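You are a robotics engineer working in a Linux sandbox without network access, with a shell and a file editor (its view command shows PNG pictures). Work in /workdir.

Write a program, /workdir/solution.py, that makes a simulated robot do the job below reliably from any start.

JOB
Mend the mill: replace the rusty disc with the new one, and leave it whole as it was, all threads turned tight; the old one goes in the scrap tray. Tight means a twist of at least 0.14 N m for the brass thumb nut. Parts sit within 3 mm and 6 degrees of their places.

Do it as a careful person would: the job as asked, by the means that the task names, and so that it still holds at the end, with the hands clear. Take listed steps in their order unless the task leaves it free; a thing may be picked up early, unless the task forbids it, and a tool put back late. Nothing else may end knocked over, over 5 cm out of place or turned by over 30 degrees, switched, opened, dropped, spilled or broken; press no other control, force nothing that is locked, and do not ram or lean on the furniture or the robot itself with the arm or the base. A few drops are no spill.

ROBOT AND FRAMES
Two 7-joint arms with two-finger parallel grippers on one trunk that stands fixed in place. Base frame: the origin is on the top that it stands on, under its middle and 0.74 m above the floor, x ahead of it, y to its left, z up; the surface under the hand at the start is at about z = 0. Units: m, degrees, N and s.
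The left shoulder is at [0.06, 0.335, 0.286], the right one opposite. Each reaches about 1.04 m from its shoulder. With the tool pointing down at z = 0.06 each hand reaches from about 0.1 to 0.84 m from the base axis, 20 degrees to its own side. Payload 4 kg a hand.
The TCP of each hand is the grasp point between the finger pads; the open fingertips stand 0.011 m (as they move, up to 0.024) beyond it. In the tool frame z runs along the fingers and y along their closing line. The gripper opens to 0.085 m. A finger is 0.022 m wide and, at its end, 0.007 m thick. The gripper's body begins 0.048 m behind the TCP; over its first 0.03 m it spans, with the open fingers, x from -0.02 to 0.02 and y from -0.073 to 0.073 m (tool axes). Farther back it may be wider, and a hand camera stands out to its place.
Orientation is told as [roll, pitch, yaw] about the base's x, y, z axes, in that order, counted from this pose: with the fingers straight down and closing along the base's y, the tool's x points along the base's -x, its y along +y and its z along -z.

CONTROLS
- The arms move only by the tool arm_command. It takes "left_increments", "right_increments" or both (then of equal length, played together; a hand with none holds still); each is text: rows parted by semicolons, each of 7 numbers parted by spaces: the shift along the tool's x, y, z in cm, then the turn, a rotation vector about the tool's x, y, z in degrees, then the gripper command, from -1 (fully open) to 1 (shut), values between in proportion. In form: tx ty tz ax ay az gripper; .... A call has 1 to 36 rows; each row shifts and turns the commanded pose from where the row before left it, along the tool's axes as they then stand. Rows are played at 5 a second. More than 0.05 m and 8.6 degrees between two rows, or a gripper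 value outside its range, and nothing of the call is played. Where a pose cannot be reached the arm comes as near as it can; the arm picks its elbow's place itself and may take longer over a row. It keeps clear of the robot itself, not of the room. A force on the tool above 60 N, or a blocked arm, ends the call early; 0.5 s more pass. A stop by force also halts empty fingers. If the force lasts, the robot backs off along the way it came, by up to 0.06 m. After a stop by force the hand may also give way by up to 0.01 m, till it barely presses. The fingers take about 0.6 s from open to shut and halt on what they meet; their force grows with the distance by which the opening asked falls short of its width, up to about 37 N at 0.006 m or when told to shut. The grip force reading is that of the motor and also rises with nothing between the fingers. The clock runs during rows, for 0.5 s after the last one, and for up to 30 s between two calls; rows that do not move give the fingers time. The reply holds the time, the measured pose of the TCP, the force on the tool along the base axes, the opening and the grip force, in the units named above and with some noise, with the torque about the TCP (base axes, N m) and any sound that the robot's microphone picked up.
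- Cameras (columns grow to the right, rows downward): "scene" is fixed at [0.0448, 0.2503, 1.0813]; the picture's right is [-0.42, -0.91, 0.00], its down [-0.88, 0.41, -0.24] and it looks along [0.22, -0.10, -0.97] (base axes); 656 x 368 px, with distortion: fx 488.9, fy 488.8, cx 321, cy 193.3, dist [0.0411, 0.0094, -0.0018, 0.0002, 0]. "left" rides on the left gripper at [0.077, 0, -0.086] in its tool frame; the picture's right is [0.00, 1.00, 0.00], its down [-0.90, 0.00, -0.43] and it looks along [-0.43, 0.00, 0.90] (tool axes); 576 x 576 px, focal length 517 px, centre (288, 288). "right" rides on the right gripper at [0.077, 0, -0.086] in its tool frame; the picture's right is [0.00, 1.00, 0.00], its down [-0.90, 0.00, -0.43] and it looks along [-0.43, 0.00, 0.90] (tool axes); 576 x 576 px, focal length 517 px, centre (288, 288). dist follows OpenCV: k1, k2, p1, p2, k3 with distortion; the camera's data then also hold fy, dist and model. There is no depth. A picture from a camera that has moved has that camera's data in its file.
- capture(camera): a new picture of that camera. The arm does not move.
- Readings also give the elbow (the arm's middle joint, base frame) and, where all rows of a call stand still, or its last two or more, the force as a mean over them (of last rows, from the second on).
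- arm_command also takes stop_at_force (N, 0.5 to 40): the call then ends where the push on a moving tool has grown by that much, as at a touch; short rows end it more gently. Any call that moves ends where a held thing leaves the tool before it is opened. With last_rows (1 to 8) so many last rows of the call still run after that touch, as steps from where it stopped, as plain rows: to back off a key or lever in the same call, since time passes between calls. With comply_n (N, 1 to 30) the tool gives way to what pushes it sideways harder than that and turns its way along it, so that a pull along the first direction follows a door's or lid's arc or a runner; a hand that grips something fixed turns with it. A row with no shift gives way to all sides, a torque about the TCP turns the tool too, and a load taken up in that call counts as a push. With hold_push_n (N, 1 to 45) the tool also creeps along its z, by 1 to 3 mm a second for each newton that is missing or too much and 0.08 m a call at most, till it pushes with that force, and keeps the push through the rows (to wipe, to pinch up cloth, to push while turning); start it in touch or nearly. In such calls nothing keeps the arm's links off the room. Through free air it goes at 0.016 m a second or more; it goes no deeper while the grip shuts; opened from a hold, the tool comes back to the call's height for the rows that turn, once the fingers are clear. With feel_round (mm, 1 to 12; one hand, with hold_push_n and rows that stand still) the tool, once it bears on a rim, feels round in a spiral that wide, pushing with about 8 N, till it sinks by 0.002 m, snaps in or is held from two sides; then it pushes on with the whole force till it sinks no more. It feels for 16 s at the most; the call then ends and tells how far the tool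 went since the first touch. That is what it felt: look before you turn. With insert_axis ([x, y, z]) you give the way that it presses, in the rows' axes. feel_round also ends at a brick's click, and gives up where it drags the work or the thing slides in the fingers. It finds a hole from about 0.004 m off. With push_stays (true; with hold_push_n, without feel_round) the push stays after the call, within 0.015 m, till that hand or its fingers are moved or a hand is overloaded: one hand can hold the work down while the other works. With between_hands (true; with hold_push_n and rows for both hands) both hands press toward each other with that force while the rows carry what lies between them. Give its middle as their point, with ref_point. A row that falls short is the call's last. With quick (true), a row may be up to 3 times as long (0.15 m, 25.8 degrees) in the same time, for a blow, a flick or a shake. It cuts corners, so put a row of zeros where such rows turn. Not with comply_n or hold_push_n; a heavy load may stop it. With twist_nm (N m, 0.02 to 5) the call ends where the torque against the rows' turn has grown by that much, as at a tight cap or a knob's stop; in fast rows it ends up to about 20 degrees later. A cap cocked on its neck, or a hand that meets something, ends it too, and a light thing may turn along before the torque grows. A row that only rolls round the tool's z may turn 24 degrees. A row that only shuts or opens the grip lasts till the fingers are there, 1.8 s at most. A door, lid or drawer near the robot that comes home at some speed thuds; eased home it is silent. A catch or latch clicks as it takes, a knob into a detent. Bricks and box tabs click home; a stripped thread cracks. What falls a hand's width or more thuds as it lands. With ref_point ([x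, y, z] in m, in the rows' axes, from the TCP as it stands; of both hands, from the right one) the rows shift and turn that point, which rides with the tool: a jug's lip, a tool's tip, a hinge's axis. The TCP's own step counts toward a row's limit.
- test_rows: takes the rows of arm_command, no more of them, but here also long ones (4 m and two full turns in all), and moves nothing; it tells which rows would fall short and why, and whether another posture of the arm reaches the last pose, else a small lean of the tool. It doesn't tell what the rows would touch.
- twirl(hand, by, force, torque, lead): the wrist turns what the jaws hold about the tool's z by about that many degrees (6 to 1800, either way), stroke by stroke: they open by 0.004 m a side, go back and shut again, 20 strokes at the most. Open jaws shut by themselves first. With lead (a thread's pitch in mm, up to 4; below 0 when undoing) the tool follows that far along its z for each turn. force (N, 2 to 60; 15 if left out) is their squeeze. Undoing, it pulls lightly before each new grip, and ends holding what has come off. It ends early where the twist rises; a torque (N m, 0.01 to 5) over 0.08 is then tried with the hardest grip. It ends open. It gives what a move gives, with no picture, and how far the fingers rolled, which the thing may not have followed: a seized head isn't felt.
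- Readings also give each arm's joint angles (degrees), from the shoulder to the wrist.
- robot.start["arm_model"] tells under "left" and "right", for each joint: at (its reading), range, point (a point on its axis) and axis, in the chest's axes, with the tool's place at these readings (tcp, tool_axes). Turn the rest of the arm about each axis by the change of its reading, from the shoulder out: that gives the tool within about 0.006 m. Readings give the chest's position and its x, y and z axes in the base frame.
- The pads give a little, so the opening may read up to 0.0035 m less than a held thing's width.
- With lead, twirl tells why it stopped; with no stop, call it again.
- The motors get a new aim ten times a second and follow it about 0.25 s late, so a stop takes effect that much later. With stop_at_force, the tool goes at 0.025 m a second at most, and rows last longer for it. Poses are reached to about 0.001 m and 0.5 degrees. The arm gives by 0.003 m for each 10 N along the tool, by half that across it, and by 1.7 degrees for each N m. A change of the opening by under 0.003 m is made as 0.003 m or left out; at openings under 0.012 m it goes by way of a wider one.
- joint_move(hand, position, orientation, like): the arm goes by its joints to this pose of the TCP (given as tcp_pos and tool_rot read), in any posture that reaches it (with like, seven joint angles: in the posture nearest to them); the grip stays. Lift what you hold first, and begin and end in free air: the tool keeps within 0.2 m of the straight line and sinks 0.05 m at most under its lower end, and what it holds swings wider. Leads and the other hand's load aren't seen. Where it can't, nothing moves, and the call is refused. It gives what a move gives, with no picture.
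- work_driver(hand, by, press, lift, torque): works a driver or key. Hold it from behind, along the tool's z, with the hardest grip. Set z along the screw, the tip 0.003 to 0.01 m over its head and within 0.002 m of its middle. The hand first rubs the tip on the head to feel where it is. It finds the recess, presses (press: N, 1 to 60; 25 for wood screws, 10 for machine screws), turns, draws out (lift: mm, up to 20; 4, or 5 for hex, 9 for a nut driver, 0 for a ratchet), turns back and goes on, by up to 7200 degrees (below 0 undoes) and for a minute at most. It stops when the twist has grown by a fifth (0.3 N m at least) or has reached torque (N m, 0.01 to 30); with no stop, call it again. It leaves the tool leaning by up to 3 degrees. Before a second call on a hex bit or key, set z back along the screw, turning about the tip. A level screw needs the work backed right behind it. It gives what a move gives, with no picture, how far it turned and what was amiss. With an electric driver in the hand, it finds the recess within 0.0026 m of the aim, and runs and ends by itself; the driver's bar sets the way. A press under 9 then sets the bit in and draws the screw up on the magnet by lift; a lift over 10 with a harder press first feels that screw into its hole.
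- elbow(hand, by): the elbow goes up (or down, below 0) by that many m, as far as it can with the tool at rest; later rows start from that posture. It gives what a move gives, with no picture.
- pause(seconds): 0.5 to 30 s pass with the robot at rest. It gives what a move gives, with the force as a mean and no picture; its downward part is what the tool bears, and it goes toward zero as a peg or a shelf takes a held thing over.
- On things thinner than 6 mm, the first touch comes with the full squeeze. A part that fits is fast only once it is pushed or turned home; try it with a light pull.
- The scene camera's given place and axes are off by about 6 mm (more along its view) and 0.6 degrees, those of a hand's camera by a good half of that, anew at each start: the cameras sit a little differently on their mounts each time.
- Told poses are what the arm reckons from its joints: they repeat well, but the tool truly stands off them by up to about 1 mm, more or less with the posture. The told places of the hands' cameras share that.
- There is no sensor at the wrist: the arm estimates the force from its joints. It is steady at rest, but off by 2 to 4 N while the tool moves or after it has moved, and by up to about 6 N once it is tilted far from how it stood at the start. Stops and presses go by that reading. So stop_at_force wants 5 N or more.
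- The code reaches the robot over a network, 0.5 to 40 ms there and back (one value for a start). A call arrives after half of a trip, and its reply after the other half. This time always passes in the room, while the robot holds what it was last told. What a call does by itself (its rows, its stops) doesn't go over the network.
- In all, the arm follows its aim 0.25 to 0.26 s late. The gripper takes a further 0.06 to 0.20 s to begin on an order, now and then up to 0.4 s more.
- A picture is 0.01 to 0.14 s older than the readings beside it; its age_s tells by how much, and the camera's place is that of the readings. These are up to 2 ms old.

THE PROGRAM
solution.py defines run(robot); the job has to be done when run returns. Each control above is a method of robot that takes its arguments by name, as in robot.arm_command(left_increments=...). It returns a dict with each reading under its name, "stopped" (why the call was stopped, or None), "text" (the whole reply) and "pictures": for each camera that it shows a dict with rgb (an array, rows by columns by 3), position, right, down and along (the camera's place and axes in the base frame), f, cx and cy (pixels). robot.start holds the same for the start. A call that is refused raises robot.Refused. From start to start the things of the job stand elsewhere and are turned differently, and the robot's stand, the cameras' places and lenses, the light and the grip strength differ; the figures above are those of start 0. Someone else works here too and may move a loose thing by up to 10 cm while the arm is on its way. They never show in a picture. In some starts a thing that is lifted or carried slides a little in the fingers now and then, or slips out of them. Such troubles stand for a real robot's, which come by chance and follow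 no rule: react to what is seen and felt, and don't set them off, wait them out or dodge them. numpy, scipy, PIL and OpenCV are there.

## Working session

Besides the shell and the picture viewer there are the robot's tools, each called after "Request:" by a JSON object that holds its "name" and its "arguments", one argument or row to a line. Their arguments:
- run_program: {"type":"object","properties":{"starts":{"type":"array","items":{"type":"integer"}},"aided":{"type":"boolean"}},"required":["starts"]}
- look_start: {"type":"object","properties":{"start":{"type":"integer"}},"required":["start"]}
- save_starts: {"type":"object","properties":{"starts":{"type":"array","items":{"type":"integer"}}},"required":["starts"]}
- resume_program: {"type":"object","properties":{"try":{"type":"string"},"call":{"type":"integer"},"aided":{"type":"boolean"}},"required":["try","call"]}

Start 0 reads:
t: 0.0
left_tcp_pos: [0.3802, 0.4514, 0.334]
left_tool_rot: [0.0, 0.0, -0.1]
left_contact_force: [0.0, 0.0, 0.0]
left_torque: [0.0, 0.0, 0.0]
left_grip_width: 0.0851
left_grip_force: 0.0
left_joint angles: [-2.2, 4.3, 20.5, 97.2, -1.5, 78.7, -156.9]
left_elbow: [0.0941, 0.337, 0.705]
right_tcp_pos: [0.3762, -0.0055, 0.3897]
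right_tool_rot: [0.0, 0.1, 0.1]
right_contact_force: [0.0, 0.0, 0.0]
right_torque: [0.0, 0.0, 0.0]
right_grip_width: 0.0851
right_grip_force: 0.0
right_joint angles: [45.2, 19.4, -0.6, 67.6, 0.2, 93.1, 134.4]
right_elbow: [0.162, -0.235, 0.6831]
chest position: [-0.0, 0.0, 0.286]
chest axes: [[1.0, 0.0, 0.0], [0.0, 1.0, 0.0], [0.0, 0.0, 1.0]]
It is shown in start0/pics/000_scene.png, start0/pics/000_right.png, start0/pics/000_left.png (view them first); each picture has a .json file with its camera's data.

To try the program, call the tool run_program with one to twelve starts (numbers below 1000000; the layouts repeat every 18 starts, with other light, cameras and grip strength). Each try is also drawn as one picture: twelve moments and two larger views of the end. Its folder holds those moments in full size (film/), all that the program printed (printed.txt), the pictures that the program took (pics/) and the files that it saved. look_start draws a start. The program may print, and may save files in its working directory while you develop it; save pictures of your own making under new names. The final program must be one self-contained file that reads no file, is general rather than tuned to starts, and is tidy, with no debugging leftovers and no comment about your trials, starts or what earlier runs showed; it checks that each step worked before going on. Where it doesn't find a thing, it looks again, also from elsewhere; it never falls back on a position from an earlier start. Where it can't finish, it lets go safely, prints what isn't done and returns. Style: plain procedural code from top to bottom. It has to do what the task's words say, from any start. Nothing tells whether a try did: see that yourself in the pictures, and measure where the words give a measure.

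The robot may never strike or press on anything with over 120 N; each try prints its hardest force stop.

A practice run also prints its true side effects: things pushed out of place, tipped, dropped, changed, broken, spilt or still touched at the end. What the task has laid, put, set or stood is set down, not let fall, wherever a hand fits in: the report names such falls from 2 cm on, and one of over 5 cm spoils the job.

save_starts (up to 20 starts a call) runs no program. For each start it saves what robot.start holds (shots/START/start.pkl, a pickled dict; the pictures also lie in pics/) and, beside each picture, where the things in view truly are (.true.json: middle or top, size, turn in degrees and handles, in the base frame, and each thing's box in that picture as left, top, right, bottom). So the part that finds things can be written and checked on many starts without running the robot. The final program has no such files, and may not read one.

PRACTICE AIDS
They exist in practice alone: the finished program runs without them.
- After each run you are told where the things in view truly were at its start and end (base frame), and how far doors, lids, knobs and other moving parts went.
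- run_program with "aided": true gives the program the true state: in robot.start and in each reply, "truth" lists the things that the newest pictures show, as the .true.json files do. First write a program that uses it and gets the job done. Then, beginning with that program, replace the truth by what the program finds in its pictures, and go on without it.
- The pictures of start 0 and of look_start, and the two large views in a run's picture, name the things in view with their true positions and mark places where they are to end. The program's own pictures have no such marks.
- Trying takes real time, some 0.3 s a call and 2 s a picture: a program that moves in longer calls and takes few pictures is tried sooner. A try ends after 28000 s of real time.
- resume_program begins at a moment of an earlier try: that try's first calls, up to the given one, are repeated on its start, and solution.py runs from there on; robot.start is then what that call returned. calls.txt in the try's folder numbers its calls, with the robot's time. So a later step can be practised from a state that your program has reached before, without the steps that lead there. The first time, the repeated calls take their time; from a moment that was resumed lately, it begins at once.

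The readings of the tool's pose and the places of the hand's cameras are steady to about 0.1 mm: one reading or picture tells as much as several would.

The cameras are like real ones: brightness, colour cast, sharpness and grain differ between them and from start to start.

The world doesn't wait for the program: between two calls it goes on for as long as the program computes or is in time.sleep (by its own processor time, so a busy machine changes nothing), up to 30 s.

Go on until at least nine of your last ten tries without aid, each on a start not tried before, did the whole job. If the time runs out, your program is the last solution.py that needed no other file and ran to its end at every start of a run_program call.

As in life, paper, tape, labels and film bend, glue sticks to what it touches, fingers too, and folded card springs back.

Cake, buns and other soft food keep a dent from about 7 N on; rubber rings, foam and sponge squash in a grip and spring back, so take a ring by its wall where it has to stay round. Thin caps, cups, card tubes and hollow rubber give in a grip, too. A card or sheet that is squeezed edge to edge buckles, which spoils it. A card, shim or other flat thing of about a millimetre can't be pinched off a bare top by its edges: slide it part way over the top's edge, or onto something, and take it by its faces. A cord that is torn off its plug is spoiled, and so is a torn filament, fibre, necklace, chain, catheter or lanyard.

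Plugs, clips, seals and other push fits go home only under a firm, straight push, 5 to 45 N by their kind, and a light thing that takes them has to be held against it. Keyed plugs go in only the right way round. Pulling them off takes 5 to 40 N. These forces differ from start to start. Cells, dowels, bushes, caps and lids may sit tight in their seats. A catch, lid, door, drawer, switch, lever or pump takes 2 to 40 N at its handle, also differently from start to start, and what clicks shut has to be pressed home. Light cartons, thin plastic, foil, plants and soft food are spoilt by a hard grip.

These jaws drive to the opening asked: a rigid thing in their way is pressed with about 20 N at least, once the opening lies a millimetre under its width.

```bash
cd /workdir && ls -laR . | head -50 && cat start0/pics/*.json; nproc; free -g; python3 -V
```

```text
.:
total 16
drwxr-xr-x  4 agent agent 4096 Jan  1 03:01 .
drwxr-xr-x 22 root  root  4096 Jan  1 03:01 ..
drwxr-xr-x  2 agent agent 4096 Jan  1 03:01 pics
drwxr-xr-x  3 agent agent 4096 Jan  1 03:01 start0

./pics:
total 8
drwxr-xr-x 2 agent agent 4096 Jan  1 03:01 .
drwxr-xr-x 4 agent agent 4096 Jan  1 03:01 ..

./start0:
total 12
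drwxr-xr-x 3 agent agent 4096 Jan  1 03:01 .
drwxr-xr-x 4 agent agent 4096 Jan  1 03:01 ..
drwxr-xr-x 2 agent agent 4096 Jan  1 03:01 pics

./start0/pics:
total 1136
drwxr-xr-x 2 agent agent   4096 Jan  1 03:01 .
drwxr-xr-x 3 agent agent   4096 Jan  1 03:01 ..
-rw-r--r-- 1 agent agent    197 Jan  1  1970 000_left.json
-rw-r--r-- 1 agent agent 352727 Jan  1  1970 000_left.png
-rw-r--r-- 1 agent agent    197 Jan  1  1970 000_right.json
-rw-r--r-- 1 agent agent 425516 Jan  1  1970 000_right.png
-rw-r--r-- 1 agent agent    277 Jan  1  1970 000_scene.json
-rw-r--r-- 1 agent agent 358970 Jan  1  1970 000_scene.png
{"position": [0.3034, 0.4517, 0.4192], "right": [0.0019, 1.0, -0.0005], "down": [0.9032, -0.0015, 0.4293], "along": [0.4293, -0.0013, -0.9032], "f": 516.7, "cx": 288.0, "cy": 288.0, "age_s": 0.038}{"position": [0.2987, -0.0049, 0.4767], "right": [-0.0016, 1.0, -0.0012], "down": [0.9039, 0.002, 0.4279], "along": [0.4279, -0.0003, -0.9039], "f": 516.7, "cx": 288.0, "cy": 288.0, "age_s": 0.045}{"position": [0.0448, 0.2503, 1.0813], "right": [-0.4197, -0.9076, 0.0], "down": [-0.8816, 0.4077, -0.2378], "along": [0.2158, -0.0998, -0.9713], "f": 488.9, "cx": 321.0, "cy": 193.3, "fy": 488.8, "dist": [0.0411, 0.0094, -0.0018, 0.0002, 0], "model": "radial", "age_s": 0.052}2
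               total        used        free      shared  buff/cache   available
Mem:               3           0           3           0           0           3
Swap:              0           0           0
Python 3.13.15
```

View /workdir/start0/pics/000_scene.png

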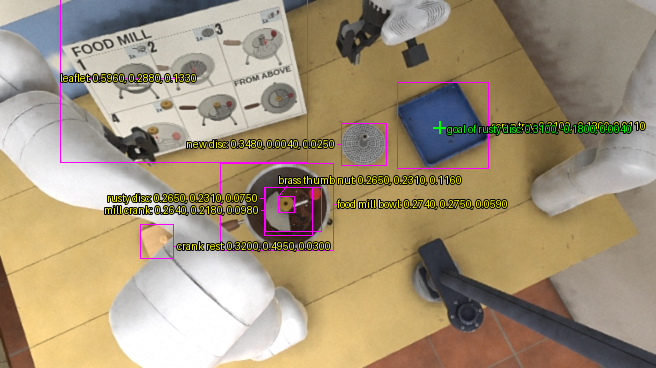

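View /workdir/start0/pics/000_right.png

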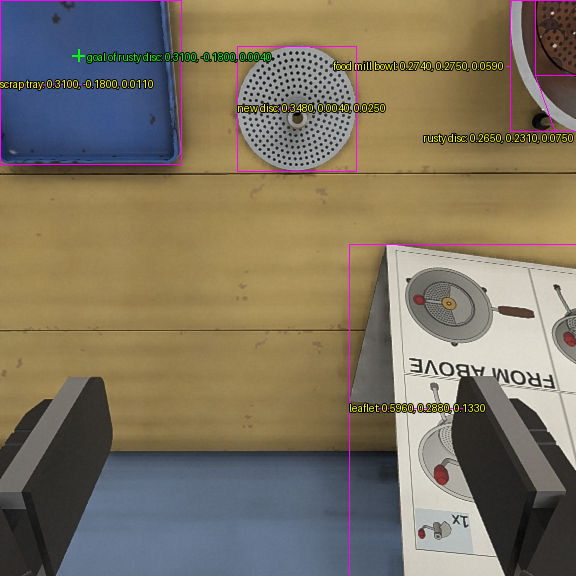

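View /workdir/start0/pics/000_left.png

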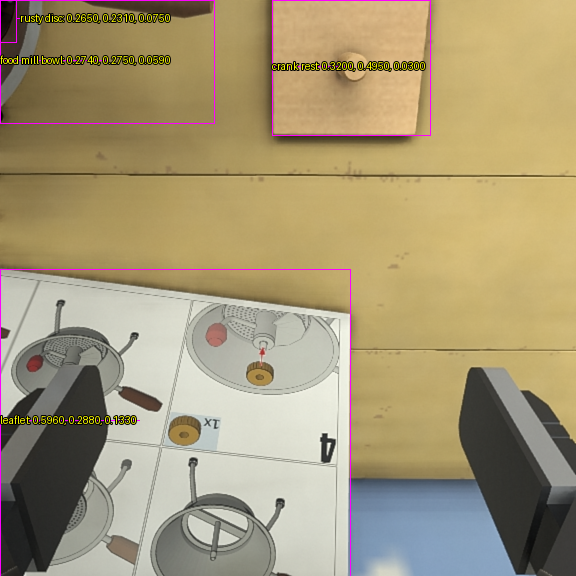

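Request:
{"name": "save_starts", "arguments": {
  "starts": [0,1,2,3,4,5,6,7,8,9,10,11,12,13,14,15,16,17]
}}

```text
shots/0: start.pkl, pics/000_scene.true.json, pics/000_right.true.json, pics/000_left.true.json
shots/1: start.pkl, pics/000_scene.true.json, pics/000_right.true.json, pics/000_left.true.json
shots/2: start.pkl, pics/000_scene.true.json, pics/000_right.true.json, pics/000_left.true.json
shots/3: start.pkl, pics/000_scene.true.json, pics/000_right.true.json, pics/000_left.true.json
shots/4: start.pkl, pics/000_scene.true.json, pics/000_right.true.json, pics/000_left.true.json
shots/5: start.pkl, pics/000_scene.true.json, pics/000_right.true.json, pics/000_left.true.json
shots/6: start.pkl, pics/000_scene.true.json, pics/000_right.true.json, pics/000_left.true.json
shots/7: start.pkl, pics/000_scene.true.json, pics/000_right.true.json, pics/000_left.true.json
shots/8: start.pkl, pics/000_scene.true.json, pics/000_right.true.json, pics/000_left.true.json
shots/9: start.pkl, pics/000_scene.true.json, pics/000_right.true.json, pics/000_left.true.json
shots/10: start.pkl, pics/000_scene.true.json, pics/000_right.true.json, pics/000_left.true.json
shots/11: start.pkl, pics/000_scene.true.json, pics/000_right.true.json, pics/000_left.true.json
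shots/12: start.pkl, pics/000_scene.true.json, pics/000_right.true.json, pics/000_left.true.json
shots/13: start.pkl, pics/000_scene.true.json, pics/000_right.true.json, pics/000_left.true.json
shots/14: start.pkl, pics/000_scene.true.json, pics/000_right.true.json, pics/000_left.true.json
shots/15: start.pkl, pics/000_scene.true.json, pics/000_right.true.json, pics/000_left.true.json
shots/16: start.pkl, pics/000_scene.true.json, pics/000_right.true.json, pics/000_left.true.json
shots/17: start.pkl, pics/000_scene.true.json, pics/000_right.true.json, pics/000_left.true.json
```

```bash
cd /workdir && ls -R shots/0 && cat shots/0/pics/000_scene.true.json && python3 -c "
import pickle
s=pickle.load(open('shots/0/start.pkl','rb'))
for k,v in s.items():
    if k=='pictures':
        for c,p in v.items(): print(c,{a:(b if a!='rgb' else b.shape) for a,b in p.items()})
    else: print(k,':',v)
"
```

```text
shots/0:
pics
start.pkl

shots/0/pics:
000_left.json
000_left.png
000_left.true.json
000_right.json
000_right.png
000_right.true.json
000_scene.json
000_scene.png
000_scene.true.json
{"time_s": 0.0, "things": [{"name": "food mill bowl", "centre": [0.274, 0.275, 0.059], "size": [0.27, 0.189, 0.118], "yaw": -95.0, "tilt": 0, "foot_top_z": [0.0, 0.118], "box": [220, 163, 333, 250]}, {"name": "new disc", "centre": [0.348, 0.004, 0.025], "size": [0.105, 0.105, 0.05], "yaw": 13.0, "tilt": 0, "foot_top_z": [0.0, 0.05], "box": [341, 123, 386, 165]}, {"name": "mill crank", "centre": [0.264, 0.218, 0.098], "size": [0.124, 0.097, 0.086], "yaw": -95.0, "tilt": 2, "foot_top_z": [0.053, 0.143], "box": [265, 187, 321, 231]}, {"name": "brass thumb nut", "centre": [0.265, 0.231, 0.116], "size": [0.03, 0.03, 0.018], "yaw": -95.0, "tilt": 0, "foot_top_z": [0.107, 0.125], "box": [278, 196, 294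, 212]}, {"name": "rusty disc", "centre": [0.265, 0.231, 0.075], "size": [0.105, 0.105, 0.05], "yaw": -95.0, "tilt": 0, "foot_top_z": [0.05, 0.1], "box": [264, 187, 312, 235]}, {"name": "scrap tray", "top": [0.31, -0.18, 0.004], "size": [0.148, 0.148], "yaw": -90.0}, {"name": "crank rest", "centre": [0.32, 0.495, 0.03], "size": [0.11, 0.1, 0.06], "yaw": -90.0, "tilt": 0, "foot_top_z": [0.0, 0.06], "box": [140, 224, 173, 258]}, {"name": "leaflet", "centre": [0.596, 0.288, 0.133], "size": [0.42, 0.193, 0.265], "yaw": -98.0, "tilt": 0, "foot_top_z": [0.0, 0.265], "box": [60, -3, 307, 162]}, {"name": "scrap tray", "centre": [0.31, -0.18, 0.011], "size": [0.16, 0.16, 0.022], "yaw": -90.0, "tilt": 0, "foot_top_z": [0.0, 0.022], "box": [397, 82, 488, 168]}]}stopped : None
text : t: 0.0
left_tcp_pos: [0.3802, 0.4514, 0.334]
left_tool_rot: [0.0, 0.0, -0.1]
left_contact_force: [0.0, 0.0, 0.0]
left_torque: [0.0, 0.0, 0.0]
left_grip_width: 0.0851
left_grip_force: 0.0
left_joint angles: [-2.2, 4.3, 20.5, 97.2, -1.5, 78.7, -156.9]
left_elbow: [0.0941, 0.337, 0.705]
right_tcp_pos: [0.3762, -0.0055, 0.3897]
right_tool_rot: [0.0, 0.1, 0.1]
right_contact_force: [0.0, 0.0, 0.0]
right_torque: [0.0, 0.0, 0.0]
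right_grip_width: 0.0851
right_grip_force: 0.0
right_joint angles: [45.2, 19.4, -0.6, 67.6, 0.2, 93.1, 134.4]
right_elbow: [0.162, -0.235, 0.6831]
chest position: [-0.0, 0.0, 0.286]
chest axes: [[1.0, 0.0, 0.0], [0.0, 1.0, 0.0], [0.0, 0.0, 1.0]]
t : 0.0
left_tcp_pos : [0.3802, 0.4514, 0.334]
left_tool_rot : [0.0, 0.0, -0.1]
left_contact_force : [0.0, 0.0, 0.0]
left_torque : [0.0, 0.0, 0.0]
left_grip_width : 0.0851
left_grip_force : 0.0
left_joint angles : [-2.2, 4.3, 20.5, 97.2, -1.5, 78.7, -156.9]
left_elbow : [0.0941, 0.337, 0.705]
right_tcp_pos : [0.3762, -0.0055, 0.3897]
right_tool_rot : [0.0, 0.1, 0.1]
right_contact_force : [0.0, 0.0, 0.0]
right_torque : [0.0, 0.0, 0.0]
right_grip_width : 0.0851
right_grip_force : 0.0
right_joint angles : [45.2, 19.4, -0.6, 67.6, 0.2, 93.1, 134.4]
right_elbow : [0.162, -0.235, 0.6831]
chest position : [-0.0, 0.0, 0.286]
chest axes : [[1.0, 0.0, 0.0], [0.0, 1.0, 0.0], [0.0, 0.0, 1.0]]
scene {'position': array([0.0448, 0.2503, 1.0813]), 'right': array([-0.4197, -0.9076,  0.    ]), 'down': array([-0.8816,  0.4077, -0.2378]), 'along': array([ 0.2158, -0.0998, -0.9713]), 'f': 488.9, 'cx': 321.0, 'cy': 193.3, 'fy': 488.8, 'dist': array([ 0.0411,  0.0094, -0.0018,  0.0002,  0.    ]), 'model': 'radial', 'age_s': 0.052, 'rgb': (368, 656, 3)}
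right {'position': array([ 0.2987, -0.0049,  0.4767]), 'right': array([-0.0016,  1.    , -0.0012]), 'down': array([0.9039, 0.002 , 0.4279]), 'along': array([ 4.279e-01, -3.000e-04, -9.039e-01]), 'f': 516.7, 'cx': 288.0, 'cy': 288.0, 'age_s': 0.045, 'rgb': (576, 576, 3)}
left {'position': array([0.3034, 0.4517, 0.4192]), 'right': array([ 1.9e-03,  1.0e+00, -5.0e-04]), 'down': array([ 0.9032, -0.0015,  0.4293]), 'along': array([ 0.4293, -0.0013, -0.9032]), 'f': 516.7, 'cx': 288.0, 'cy': 288.0, 'age_s': 0.038, 'rgb': (576, 576, 3)}
arm_model : {'left': {'at': [-2.25, 4.33, 20.49, 97.24, -1.52, 78.69, -156.94], 'range': [[-175.0, 175.0], [-126.0, 126.0], [-175.0, 175.0], [2.0, 145.0], [-175.0, 175.0], [-117.0, 117.0], [-175.0, 175.0]], 'point': [[0.06, 0.33, -0.1283], [0.0598, 0.3354, 0.0], [0.0754, 0.3424, 0.2098], [0.0937, 0.3371, 0.4194], [0.2843, 0.411, 0.3785], [0.38, 0.4514, 0.3577], [0.3801, 0.4514, 0.1903]], 'axis': [[0.0, 0.0, -1.0], [-0.0392, 0.9992, 0.0], [0.0754, 0.003, 0.9972], [-0.3855, 0.9223, 0.0264], [0.9028, 0.3829, -0.1958], [-0.3904, 0.9206, 0.0004], [0.0002, 0.0005, -1.0]], 'slides': [False, False, False, False, False, False, False], 'tcp': [0.3802, 0.4514, 0.0482], 'tool_axes': [[-1.0, 0.0014, -0.0002], [0.0014, 1.0, 0.0005], [0.0002, 0.0005, -1.0]]}, 'right': {'at': [45.18, 19.36, -0.61, 67.63, 0.17, 93.05, 134.39], 'range': [[-175.0, 175.0], [-126.0, 126.0], [-175.0, 175.0], [2.0, 145.0], [-175.0, 175.0], [-117.0, 117.0], [-175.0, 175.0]], 'point': [[0.06, -0.33, -0.1283], [0.0638, -0.3338, 0.0], [0.1175, -0.2888, 0.1985], [0.1621, -0.2349, 0.397], [0.3028, -0.0814, 0.408], [0.3765, -0.0055, 0.4136], [0.3762, -0.0054, 0.2461]], 'axis': [[0.0, 0.0, 1.0], [-0.7093, 0.7049, 0.0], [-0.2337, -0.2351, -0.9435], [-0.7164, 0.6977, 0.0036], [-0.6969, -0.7152,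 -0.0525], [-0.7162, 0.6978, 0.0005], [0.0009, 0.0002, 1.0]], 'slides': [False, False, False, False, False, False, False], 'tcp': [0.3761, -0.0054, 0.1041], 'tool_axes': [[-1.0, -0.0024, 0.0009], [-0.0024, 1.0, -0.0002], [-0.0009, -0.0002, -1.0]]}}
```

```bash
cd /workdir && mkdir -p w && cat > w/sheet.py <<'E'
import pickle, numpy as np, json
from PIL import Image, ImageDraw
for g in range(3):
    im=Image.new('RGB',(656*2,368*3))
    for i in range(6):
        s=pickle.load(open(f'shots/{g*6+i}/start.pkl','rb'))
        a=Image.fromarray(s['pictures']['scene']['rgb']); ImageDraw.Draw(a).text((5,5),str(g*6+i),fill=(255,0,0))
        im.paste(a,((i%2)*656,(i//2)*368))
    im.save(f'w/sheet{g}.png')
for i in range(18):
    s=pickle.load(open(f'shots/{i}/start.pkl','rb'))
    print(i,'L',s['left_tcp_pos'],'R',s['right_tcp_pos'],'chest',s['chest position'],'cam',s['pictures']['scene']['position'],s['pictures']['scene']['f'],s['pictures']['left']['f'])
    for t in json.load(open(f'shots/{i}/pics/000_scene.true.json'))['things']:
        if 'centre' in t: print('    ',t['name'],t['centre'],t['size'],t['yaw'],t['tilt'],t['foot_top_z'])
E
python3 w/sheet.py
```

```text
0 L [0.3802, 0.4514, 0.334] R [0.3762, -0.0055, 0.3897] chest [-0.0, 0.0, 0.286] cam [0.0448 0.2503 1.0813] 488.9 516.7
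     food mill bowl [0.274, 0.275, 0.059] [0.27, 0.189, 0.118] -95.0 0 [0.0, 0.118]
     new disc [0.348, 0.004, 0.025] [0.105, 0.105, 0.05] 13.0 0 [0.0, 0.05]
     mill crank [0.264, 0.218, 0.098] [0.124, 0.097, 0.086] -95.0 2 [0.053, 0.143]
     brass thumb nut [0.265, 0.231, 0.116] [0.03, 0.03, 0.018] -95.0 0 [0.107, 0.125]
     rusty disc [0.265, 0.231, 0.075] [0.105, 0.105, 0.05] -95.0 0 [0.05, 0.1]
     crank rest [0.32, 0.495, 0.03] [0.11, 0.1, 0.06] -90.0 0 [0.0, 0.06]
     leaflet [0.596, 0.288, 0.133] [0.42, 0.193, 0.265] -98.0 0 [0.0, 0.265]
     scrap tray [0.31, -0.18, 0.011] [0.16, 0.16, 0.022] -90.0 0 [0.0, 0.022]
1 L [0.318, 0.2001, 0.389] R [0.4548, -0.0691, 0.3808] chest [0.0002, 0.0001, 0.2858] cam [-0.2676  1.0688  0.6245] 508.4 516.7
     food mill bowl [0.317, 0.185, 0.059] [0.27, 0.189, 0.118] -71.0 0 [0.0, 0.118]
     new disc [0.4, -0.06, 0.025] [0.105, 0.105, 0.05] 152.0 0 [0.0, 0.05]
     mill crank [0.332, 0.129, 0.098] [0.124, 0.097, 0.086] -71.0 2 [0.053, 0.143]
     brass thumb nut [0.327, 0.141, 0.116] [0.03, 0.03, 0.018] -71.0 0 [0.107, 0.125]
     rusty disc [0.327, 0.141, 0.075] [0.105, 0.105, 0.05] -71.0 0 [0.05, 0.1]
     scrap tray [0.36, -0.23, 0.011] [0.16, 0.16, 0.022] -90.0 0 [0.0, 0.022]
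     leaflet [0.613, 0.285, 0.133] [0.42, 0.193, 0.265] -81.0 0 [0.0, 0.265]
2 L [0.4248, 0.3398, 0.3271] R [0.3673, -0.0789, 0.4076] chest [0.0001, -0.0001, 0.2859] cam [0.0741 0.1749 1.028 ] 449.5 516.7
     food mill bowl [0.328, 0.206, 0.059] [0.27, 0.189, 0.118] -112.0 0 [0.0, 0.118]
     new disc [0.401, -0.061, 0.025] [0.105, 0.105, 0.05] -90.0 0 [0.0, 0.05]
     mill crank [0.303, 0.154, 0.098] [0.124, 0.097, 0.086] -112.0 2 [0.053, 0.143]
     brass thumb nut [0.307, 0.166, 0.116] [0.03, 0.03, 0.018] -112.0 0 [0.107, 0.125]
     rusty disc [0.307, 0.166, 0.075] [0.105, 0.105, 0.05] -112.0 0 [0.05, 0.1]
     crank rest [0.37, 0.445, 0.03] [0.11, 0.1, 0.06] -90.0 0 [0.0, 0.06]
     leaflet [0.654, 0.079, 0.133] [0.42, 0.193, 0.265] -86.0 0 [0.0, 0.265]
     scrap tray [0.36, -0.23, 0.011] [0.16, 0.16, 0.022] -90.0 0 [0.0, 0.022]
3 L [0.3999, 0.3688, 0.3185] R [0.374, -0.0418, 0.3857] chest [0.0, -0.0001, 0.2858] cam [-0.04    0.3019  1.1002] 508.4 516.7
     food mill bowl [0.358, 0.226, 0.059] [0.27, 0.189, 0.118] -82.0 0 [0.0, 0.118]
     new disc [0.152, 0.019, 0.025] [0.105, 0.105, 0.05] -60.0 0 [0.0, 0.05]
     mill crank [0.361, 0.168, 0.098] [0.124, 0.097, 0.086] -82.0 2 [0.053, 0.143]
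     brass thumb nut [0.359, 0.181, 0.116] [0.03, 0.03, 0.018] -82.0 0 [0.107, 0.125]
     rusty disc [0.359, 0.181, 0.075] [0.105, 0.105, 0.05] -82.0 0 [0.05, 0.1]
     leaflet [0.603, 0.297, 0.133] [0.42, 0.193, 0.265] -93.0 0 [0.0, 0.265]
     crank rest [0.32, 0.495, 0.03] [0.11, 0.1, 0.06] -90.0 0 [0.0, 0.06]
     scrap tray [0.31, -0.18, 0.011] [0.16, 0.16, 0.022] -90.0 0 [0.0, 0.022]
4 L [0.4369, 0.1448, 0.3352] R [0.3537, -0.1275, 0.4114] chest [0.0, 0.0001, 0.2857] cam [ 0.6241 -0.229   1.0325] 508.4 516.7
     food mill bowl [0.451, 0.016, 0.059] [0.27, 0.189, 0.118] -8.0 0 [0.0, 0.118]
     new disc [0.703, -0.008, 0.025] [0.105, 0.105, 0.05] 106.0 0 [0.0, 0.05]
     mill crank [0.508, 0.004, 0.098] [0.124, 0.097, 0.086] -8.0 2 [0.053, 0.143]
     brass thumb nut [0.495, 0.005, 0.116] [0.03, 0.03, 0.018] -8.0 0 [0.107, 0.125]
     rusty disc [0.495, 0.005, 0.075] [0.105, 0.105, 0.05] -8.0 0 [0.05, 0.1]
     leaflet [0.597, 0.307, 0.133] [0.42, 0.193, 0.265] 5.0 0 [0.0, 0.265]
     crank rest [0.205, 0.02, 0.03] [0.11, 0.1, 0.06] 0.0 0 [0.0, 0.06]
5 L [0.3379, 0.3119, 0.3924] R [0.3715, -0.0571, 0.3955] chest [-0.0, 0.0002, 0.2859] cam [-0.0402 -0.132   1.0296] 374.9 516.7
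     food mill bowl [0.247, 0.201, 0.059] [0.27, 0.189, 0.118] -100.0 0 [0.0, 0.118]
     new disc [0.34, -0.06, 0.025] [0.105, 0.105, 0.05] -1.0 0 [0.0, 0.05]
     mill crank [0.233, 0.144, 0.098] [0.124, 0.097, 0.086] -100.0 2 [0.053, 0.143]
     brass thumb nut [0.235, 0.157, 0.116] [0.03, 0.03, 0.018] -100.0 0 [0.107, 0.125]
     rusty disc [0.235, 0.157, 0.075] [0.105, 0.105, 0.05] -100.0 0 [0.05, 0.1]
     leaflet [0.53, 0.22, 0.133] [0.42, 0.193, 0.265] -84.0 0 [0.0, 0.265]
     crank rest [0.27, 0.445, 0.03] [0.11, 0.1, 0.06] -90.0 0 [0.0, 0.06]
     scrap tray [0.26, -0.23, 0.011] [0.16, 0.16, 0.022] -90.0 0 [0.0, 0.022]
6 L [0.3999, 0.4775, 0.3222] R [0.3748, -0.0302, 0.3358] chest [-0.0001, -0.0, 0.2856] cam [-0.1293  0.1223  1.0586] 508.4 516.7
     food mill bowl [0.238, 0.222, 0.059] [0.27, 0.189, 0.118] -86.0 0 [0.0, 0.118]
     new disc [0.299, -0.001, 0.025] [0.105, 0.105, 0.05] -80.0 0 [0.0, 0.05]
     mill crank [0.238, 0.164, 0.098] [0.124, 0.097, 0.086] -86.0 2 [0.053, 0.143]
     brass thumb nut [0.237, 0.177, 0.116] [0.03, 0.03, 0.018] -86.0 0 [0.107, 0.125]
     rusty disc [0.237, 0.177, 0.075] [0.105, 0.105, 0.05] -86.0 0 [0.05, 0.1]
     crank rest [0.32, 0.495, 0.03] [0.11, 0.1, 0.06] -90.0 0 [0.0, 0.06]
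     leaflet [0.496, 0.151, 0.133] [0.42, 0.193, 0.265] -84.0 0 [0.0, 0.265]
     scrap tray [0.31, -0.18, 0.011] [0.16, 0.16, 0.022] -90.0 0 [0.0, 0.022]
7 L [0.3784, 0.4984, 0.3525] R [0.4589, 0.0243, 0.3682] chest [0.0001, -0.0001, 0.286] cam [-0.0071  0.0374  1.0218] 434.9 516.7
     food mill bowl [0.336, 0.319, 0.059] [0.27, 0.189, 0.118] -96.0 0 [0.0, 0.118]
     new disc [0.356, 0.058, 0.025] [0.105, 0.105, 0.05] 34.0 0 [0.0, 0.05]
     mill crank [0.326, 0.262, 0.098] [0.124, 0.097, 0.086] -96.0 2 [0.053, 0.143]
     brass thumb nut [0.327, 0.275, 0.116] [0.03, 0.03, 0.018] -96.0 0 [0.107, 0.125]
     rusty disc [0.327, 0.275, 0.075] [0.105, 0.105, 0.05] -96.0 0 [0.05, 0.1]
     crank rest [0.32, 0.545, 0.03] [0.11, 0.1, 0.06] -90.0 0 [0.0, 0.06]
     leaflet [0.606, 0.294, 0.133] [0.42, 0.193, 0.265] -92.0 0 [0.0, 0.265]
     scrap tray [0.31, -0.13, 0.011] [0.16, 0.16, 0.022] -90.0 0 [0.0, 0.022]
8 L [0.3702, 0.2723, 0.3769] R [0.4584, -0.0344, 0.3674] chest [-0.0, -0.0002, 0.2857] cam [-0.0489 -0.0599  1.0221] 508.4 516.7
     food mill bowl [0.3, 0.219, 0.059] [0.27, 0.189, 0.118] -98.0 0 [0.0, 0.118]
     new disc [0.374, -0.02, 0.025] [0.105, 0.105, 0.05] -126.0 0 [0.0, 0.05]
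     mill crank [0.287, 0.163, 0.098] [0.124, 0.097, 0.086] -98.0 2 [0.053, 0.143]
     brass thumb nut [0.289, 0.175, 0.116] [0.03, 0.03, 0.018] -98.0 0 [0.107, 0.125]
     rusty disc [0.289, 0.176, 0.075] [0.105, 0.105, 0.05] -98.0 0 [0.05, 0.1]
     leaflet [0.586, 0.105, 0.133] [0.42, 0.193, 0.265] -95.0 0 [0.0, 0.265]
     crank rest [0.37, 0.445, 0.03] [0.11, 0.1, 0.06] -90.0 0 [0.0, 0.06]
     scrap tray [0.36, -0.23, 0.011] [0.16, 0.16, 0.022] -90.0 0 [0.0, 0.022]
9 L [0.4879, 0.4026, 0.3126] R [0.3733, -0.0425, 0.3936] chest [0.0002, 0.0, 0.2858] cam [-0.0389 -0.0746  1.0075] 414.1 516.7
     food mill bowl [0.337, 0.204, 0.059] [0.27, 0.189, 0.118] -103.0 0 [0.0, 0.118]
     new disc [0.24, -0.025, 0.025] [0.105, 0.105, 0.05] 88.0 0 [0.0, 0.05]
     mill crank [0.32, 0.149, 0.098] [0.124, 0.097, 0.086] -103.0 2 [0.053, 0.143]
     brass thumb nut [0.323, 0.161, 0.116] [0.03, 0.03, 0.018] -103.0 0 [0.107, 0.125]
     rusty disc [0.323, 0.161, 0.075] [0.105, 0.105, 0.05] -103.0 0 [0.05, 0.1]
     leaflet [0.603, 0.151, 0.133] [0.42, 0.193, 0.265] -97.0 0 [0.0, 0.265]
     crank rest [0.32, 0.495, 0.03] [0.11, 0.1, 0.06] -90.0 0 [0.0, 0.06]
     scrap tray [0.31, -0.18, 0.011] [0.16, 0.16, 0.022] -90.0 0 [0.0, 0.022]
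10 L [0.3746, 0.2678, 0.3169] R [0.455, -0.0622, 0.3688] chest [0.0001, -0.0, 0.2856] cam [0.0011 0.1858 1.0249] 460.7 516.7
     food mill bowl [0.283, 0.188, 0.059] [0.27, 0.189, 0.118] -112.0 0 [0.0, 0.118]
     new disc [0.412, -0.065, 0.025] [0.105, 0.105, 0.05] 106.0 0 [0.0, 0.05]
     mill crank [0.257, 0.136, 0.098] [0.124, 0.097, 0.086] -112.0 2 [0.053, 0.143]
     brass thumb nut [0.262, 0.148, 0.116] [0.03, 0.03, 0.018] -112.0 0 [0.107, 0.125]
     rusty disc [0.262, 0.148, 0.075] [0.105, 0.105, 0.05] -112.0 0 [0.05, 0.1]
     leaflet [0.615, 0.058, 0.133] [0.42, 0.193, 0.265] -88.0 0 [0.0, 0.265]
     crank rest [0.37, 0.445, 0.03] [0.11, 0.1, 0.06] -90.0 0 [0.0, 0.06]
     scrap tray [0.36, -0.23, 0.011] [0.16, 0.16, 0.022] -90.0 0 [0.0, 0.022]
11 L [0.3879, 0.4975, 0.3709] R [0.3757, 0.0189, 0.3763] chest [-0.0001, 0.0001, 0.2858] cam [0.0263 0.0572 1.0492] 433.8 516.7
     food mill bowl [0.301, 0.284, 0.059] [0.27, 0.189, 0.118] -123.0 0 [0.0, 0.118]
     new disc [0.301, 0.039, 0.025] [0.105, 0.105, 0.05] -87.0 0 [0.0, 0.05]
     mill crank [0.265, 0.239, 0.098] [0.124, 0.097, 0.086] -123.0 2 [0.053, 0.143]
     brass thumb nut [0.272, 0.249, 0.116] [0.03, 0.03, 0.018] -123.0 0 [0.107, 0.125]
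     rusty disc [0.273, 0.249, 0.075] [0.105, 0.105, 0.05] -123.0 0 [0.05, 0.1]
     crank rest [0.32, 0.545, 0.03] [0.11, 0.1, 0.06] -90.0 0 [0.0, 0.06]
     scrap tray [0.31, -0.13, 0.011] [0.16, 0.16, 0.022] -90.0 0 [0.0, 0.022]
     leaflet [0.591, 0.22, 0.133] [0.42, 0.193, 0.265] -94.0 0 [0.0, 0.265]
12 L [0.3641, 0.282, 0.3475] R [0.3729, -0.0475, 0.408] chest [-0.0002, -0.0001, 0.286] cam [-0.0228 -0.0096  1.0379] 488.4 516.7
     food mill bowl [0.291, 0.21, 0.059] [0.27, 0.189, 0.118] -64.0 0 [0.0, 0.118]
     new disc [0.26, -0.045, 0.025] [0.105, 0.105, 0.05] -106.0 0 [0.0, 0.05]
     mill crank [0.312, 0.156, 0.098] [0.124, 0.097, 0.086] -64.0 2 [0.053, 0.143]
     brass thumb nut [0.306, 0.167, 0.116] [0.03, 0.03, 0.018] -64.0 0 [0.107, 0.125]
     rusty disc [0.306, 0.167, 0.075] [0.105, 0.105, 0.05] -64.0 0 [0.05, 0.1]
     crank rest [0.37, 0.445, 0.03] [0.11, 0.1, 0.06] -90.0 0 [0.0, 0.06]
     leaflet [0.638, 0.179, 0.133] [0.42, 0.193, 0.265] -91.0 0 [0.0, 0.265]
     scrap tray [0.36, -0.23, 0.011] [0.16, 0.16, 0.022] -90.0 0 [0.0, 0.022]
13 L [0.4954, 0.5143, 0.3111] R [0.3731, -0.0459, 0.3341] chest [0.0001, 0.0, 0.2858] cam [-0.082   0.0099  1.0768] 508.4 516.7
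     food mill bowl [0.267, 0.222, 0.059] [0.27, 0.189, 0.118] -81.0 0 [0.0, 0.118]
     new disc [0.313, -0.035, 0.025] [0.105, 0.105, 0.05] -82.0 0 [0.0, 0.05]
     mill crank [0.272, 0.164, 0.098] [0.124, 0.097, 0.086] -81.0 2 [0.053, 0.143]
     brass thumb nut [0.27, 0.177, 0.116] [0.03, 0.03, 0.018] -81.0 0 [0.107, 0.125]
     rusty disc [0.27, 0.177, 0.075] [0.105, 0.105, 0.05] -81.0 0 [0.05, 0.1]
     leaflet [0.53, 0.176, 0.133] [0.42, 0.193, 0.265] -94.0 0 [0.0, 0.265]
     crank rest [0.27, 0.445, 0.03] [0.11, 0.1, 0.06] -90.0 0 [0.0, 0.06]
     scrap tray [0.26, -0.23, 0.011] [0.16, 0.16, 0.022] -90.0 0 [0.0, 0.022]
14 L [0.472, 0.3813, 0.3573] R [0.3727, -0.0521, 0.3321] chest [-0.0, -0.0001, 0.2859] cam [ 0.0618 -0.1024  1.0582] 352.3 516.7
     food mill bowl [0.292, 0.206, 0.059] [0.27, 0.189, 0.118] -120.0 0 [0.0, 0.118]
     new disc [0.276, -0.048, 0.025] [0.105, 0.105, 0.05] 85.0 0 [0.0, 0.05]
     mill crank [0.259, 0.158, 0.098] [0.124, 0.097, 0.086] -120.0 2 [0.053, 0.143]
     brass thumb nut [0.266, 0.169, 0.116] [0.03, 0.03, 0.018] -120.0 0 [0.107, 0.125]
     rusty disc [0.266, 0.169, 0.075] [0.105, 0.105, 0.05] -120.0 0 [0.05, 0.1]
     crank rest [0.37, 0.445, 0.03] [0.11, 0.1, 0.06] -90.0 0 [0.0, 0.06]
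     scrap tray [0.36, -0.23, 0.011] [0.16, 0.16, 0.022] -90.0 0 [0.0, 0.022]
     leaflet [0.655, 0.178, 0.133] [0.42, 0.193, 0.265] -96.0 0 [0.0, 0.265]
15 L [0.3288, 0.3218, 0.4155] R [0.375, -0.0285, 0.3183] chest [-0.0, -0.0001, 0.2858] cam [0.0503 0.0267 1.0463] 498.2 516.7
     food mill bowl [0.366, 0.262, 0.059] [0.27, 0.189, 0.118] -105.0 0 [0.0, 0.118]
     new disc [0.377, 0.016, 0.025] [0.105, 0.105, 0.05] -125.0 0 [0.0, 0.05]
     mill crank [0.347, 0.207, 0.098] [0.124, 0.097, 0.086] -105.0 2 [0.053, 0.143]
     brass thumb nut [0.35, 0.219, 0.116] [0.03, 0.03, 0.018] -105.0 0 [0.107, 0.125]
     rusty disc [0.35, 0.22, 0.075] [0.105, 0.105, 0.05] -105.0 0 [0.05, 0.1]
     scrap tray [0.36, -0.18, 0.011] [0.16, 0.16, 0.022] -90.0 0 [0.0, 0.022]
     crank rest [0.37, 0.495, 0.03] [0.11, 0.1, 0.06] -90.0 0 [0.0, 0.06]
16 L [0.3705, 0.2719, 0.373] R [0.3749, -0.0313, 0.4139] chest [-0.0001, 0.0, 0.2858] cam [-0.0319 -0.1058  1.0165] 501.4 516.7
     food mill bowl [0.348, 0.217, 0.059] [0.27, 0.189, 0.118] -76.0 0 [0.0, 0.118]
     new disc [0.28, -0.048, 0.025] [0.105, 0.105, 0.05] 71.0 0 [0.0, 0.05]
     mill crank [0.358, 0.16, 0.098] [0.124, 0.097, 0.086] -76.0 2 [0.053, 0.143]
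     brass thumb nut [0.355, 0.172, 0.116] [0.03, 0.03, 0.018] -76.0 0 [0.107, 0.125]
     rusty disc [0.355, 0.172, 0.075] [0.105, 0.105, 0.05] -76.0 0 [0.05, 0.1]
     crank rest [0.37, 0.445, 0.03] [0.11, 0.1, 0.06] -90.0 0 [0.0, 0.06]
     leaflet [0.623, 0.103, 0.133] [0.42, 0.193, 0.265] -88.0 0 [0.0, 0.265]
17 L [0.3146, 0.2062, 0.3981] R [0.3676, -0.0812, 0.3978] chest [0.0, -0.0001, 0.2857] cam [ 0.1132 -0.1009  1.0905] 353.8 516.7
     food mill bowl [0.32, 0.188, 0.059] [0.27, 0.189, 0.118] -129.0 0 [0.0, 0.118]
     new disc [0.214, -0.067, 0.025] [0.105, 0.105, 0.05] -13.0 0 [0.0, 0.05]
     mill crank [0.28, 0.146, 0.098] [0.124, 0.097, 0.086] -129.0 2 [0.053, 0.143]
     brass thumb nut [0.288, 0.156, 0.116] [0.03, 0.03, 0.018] -129.0 0 [0.107, 0.125]
     rusty disc [0.288, 0.156, 0.075] [0.105, 0.105, 0.05] -129.0 0 [0.05, 0.1]
     scrap tray [0.36, -0.23, 0.011] [0.16, 0.16, 0.022] -90.0 0 [0.0, 0.022]
     leaflet [0.635, 0.251, 0.133] [0.42, 0.193, 0.265] -80.0 0 [0.0, 0.265]
```

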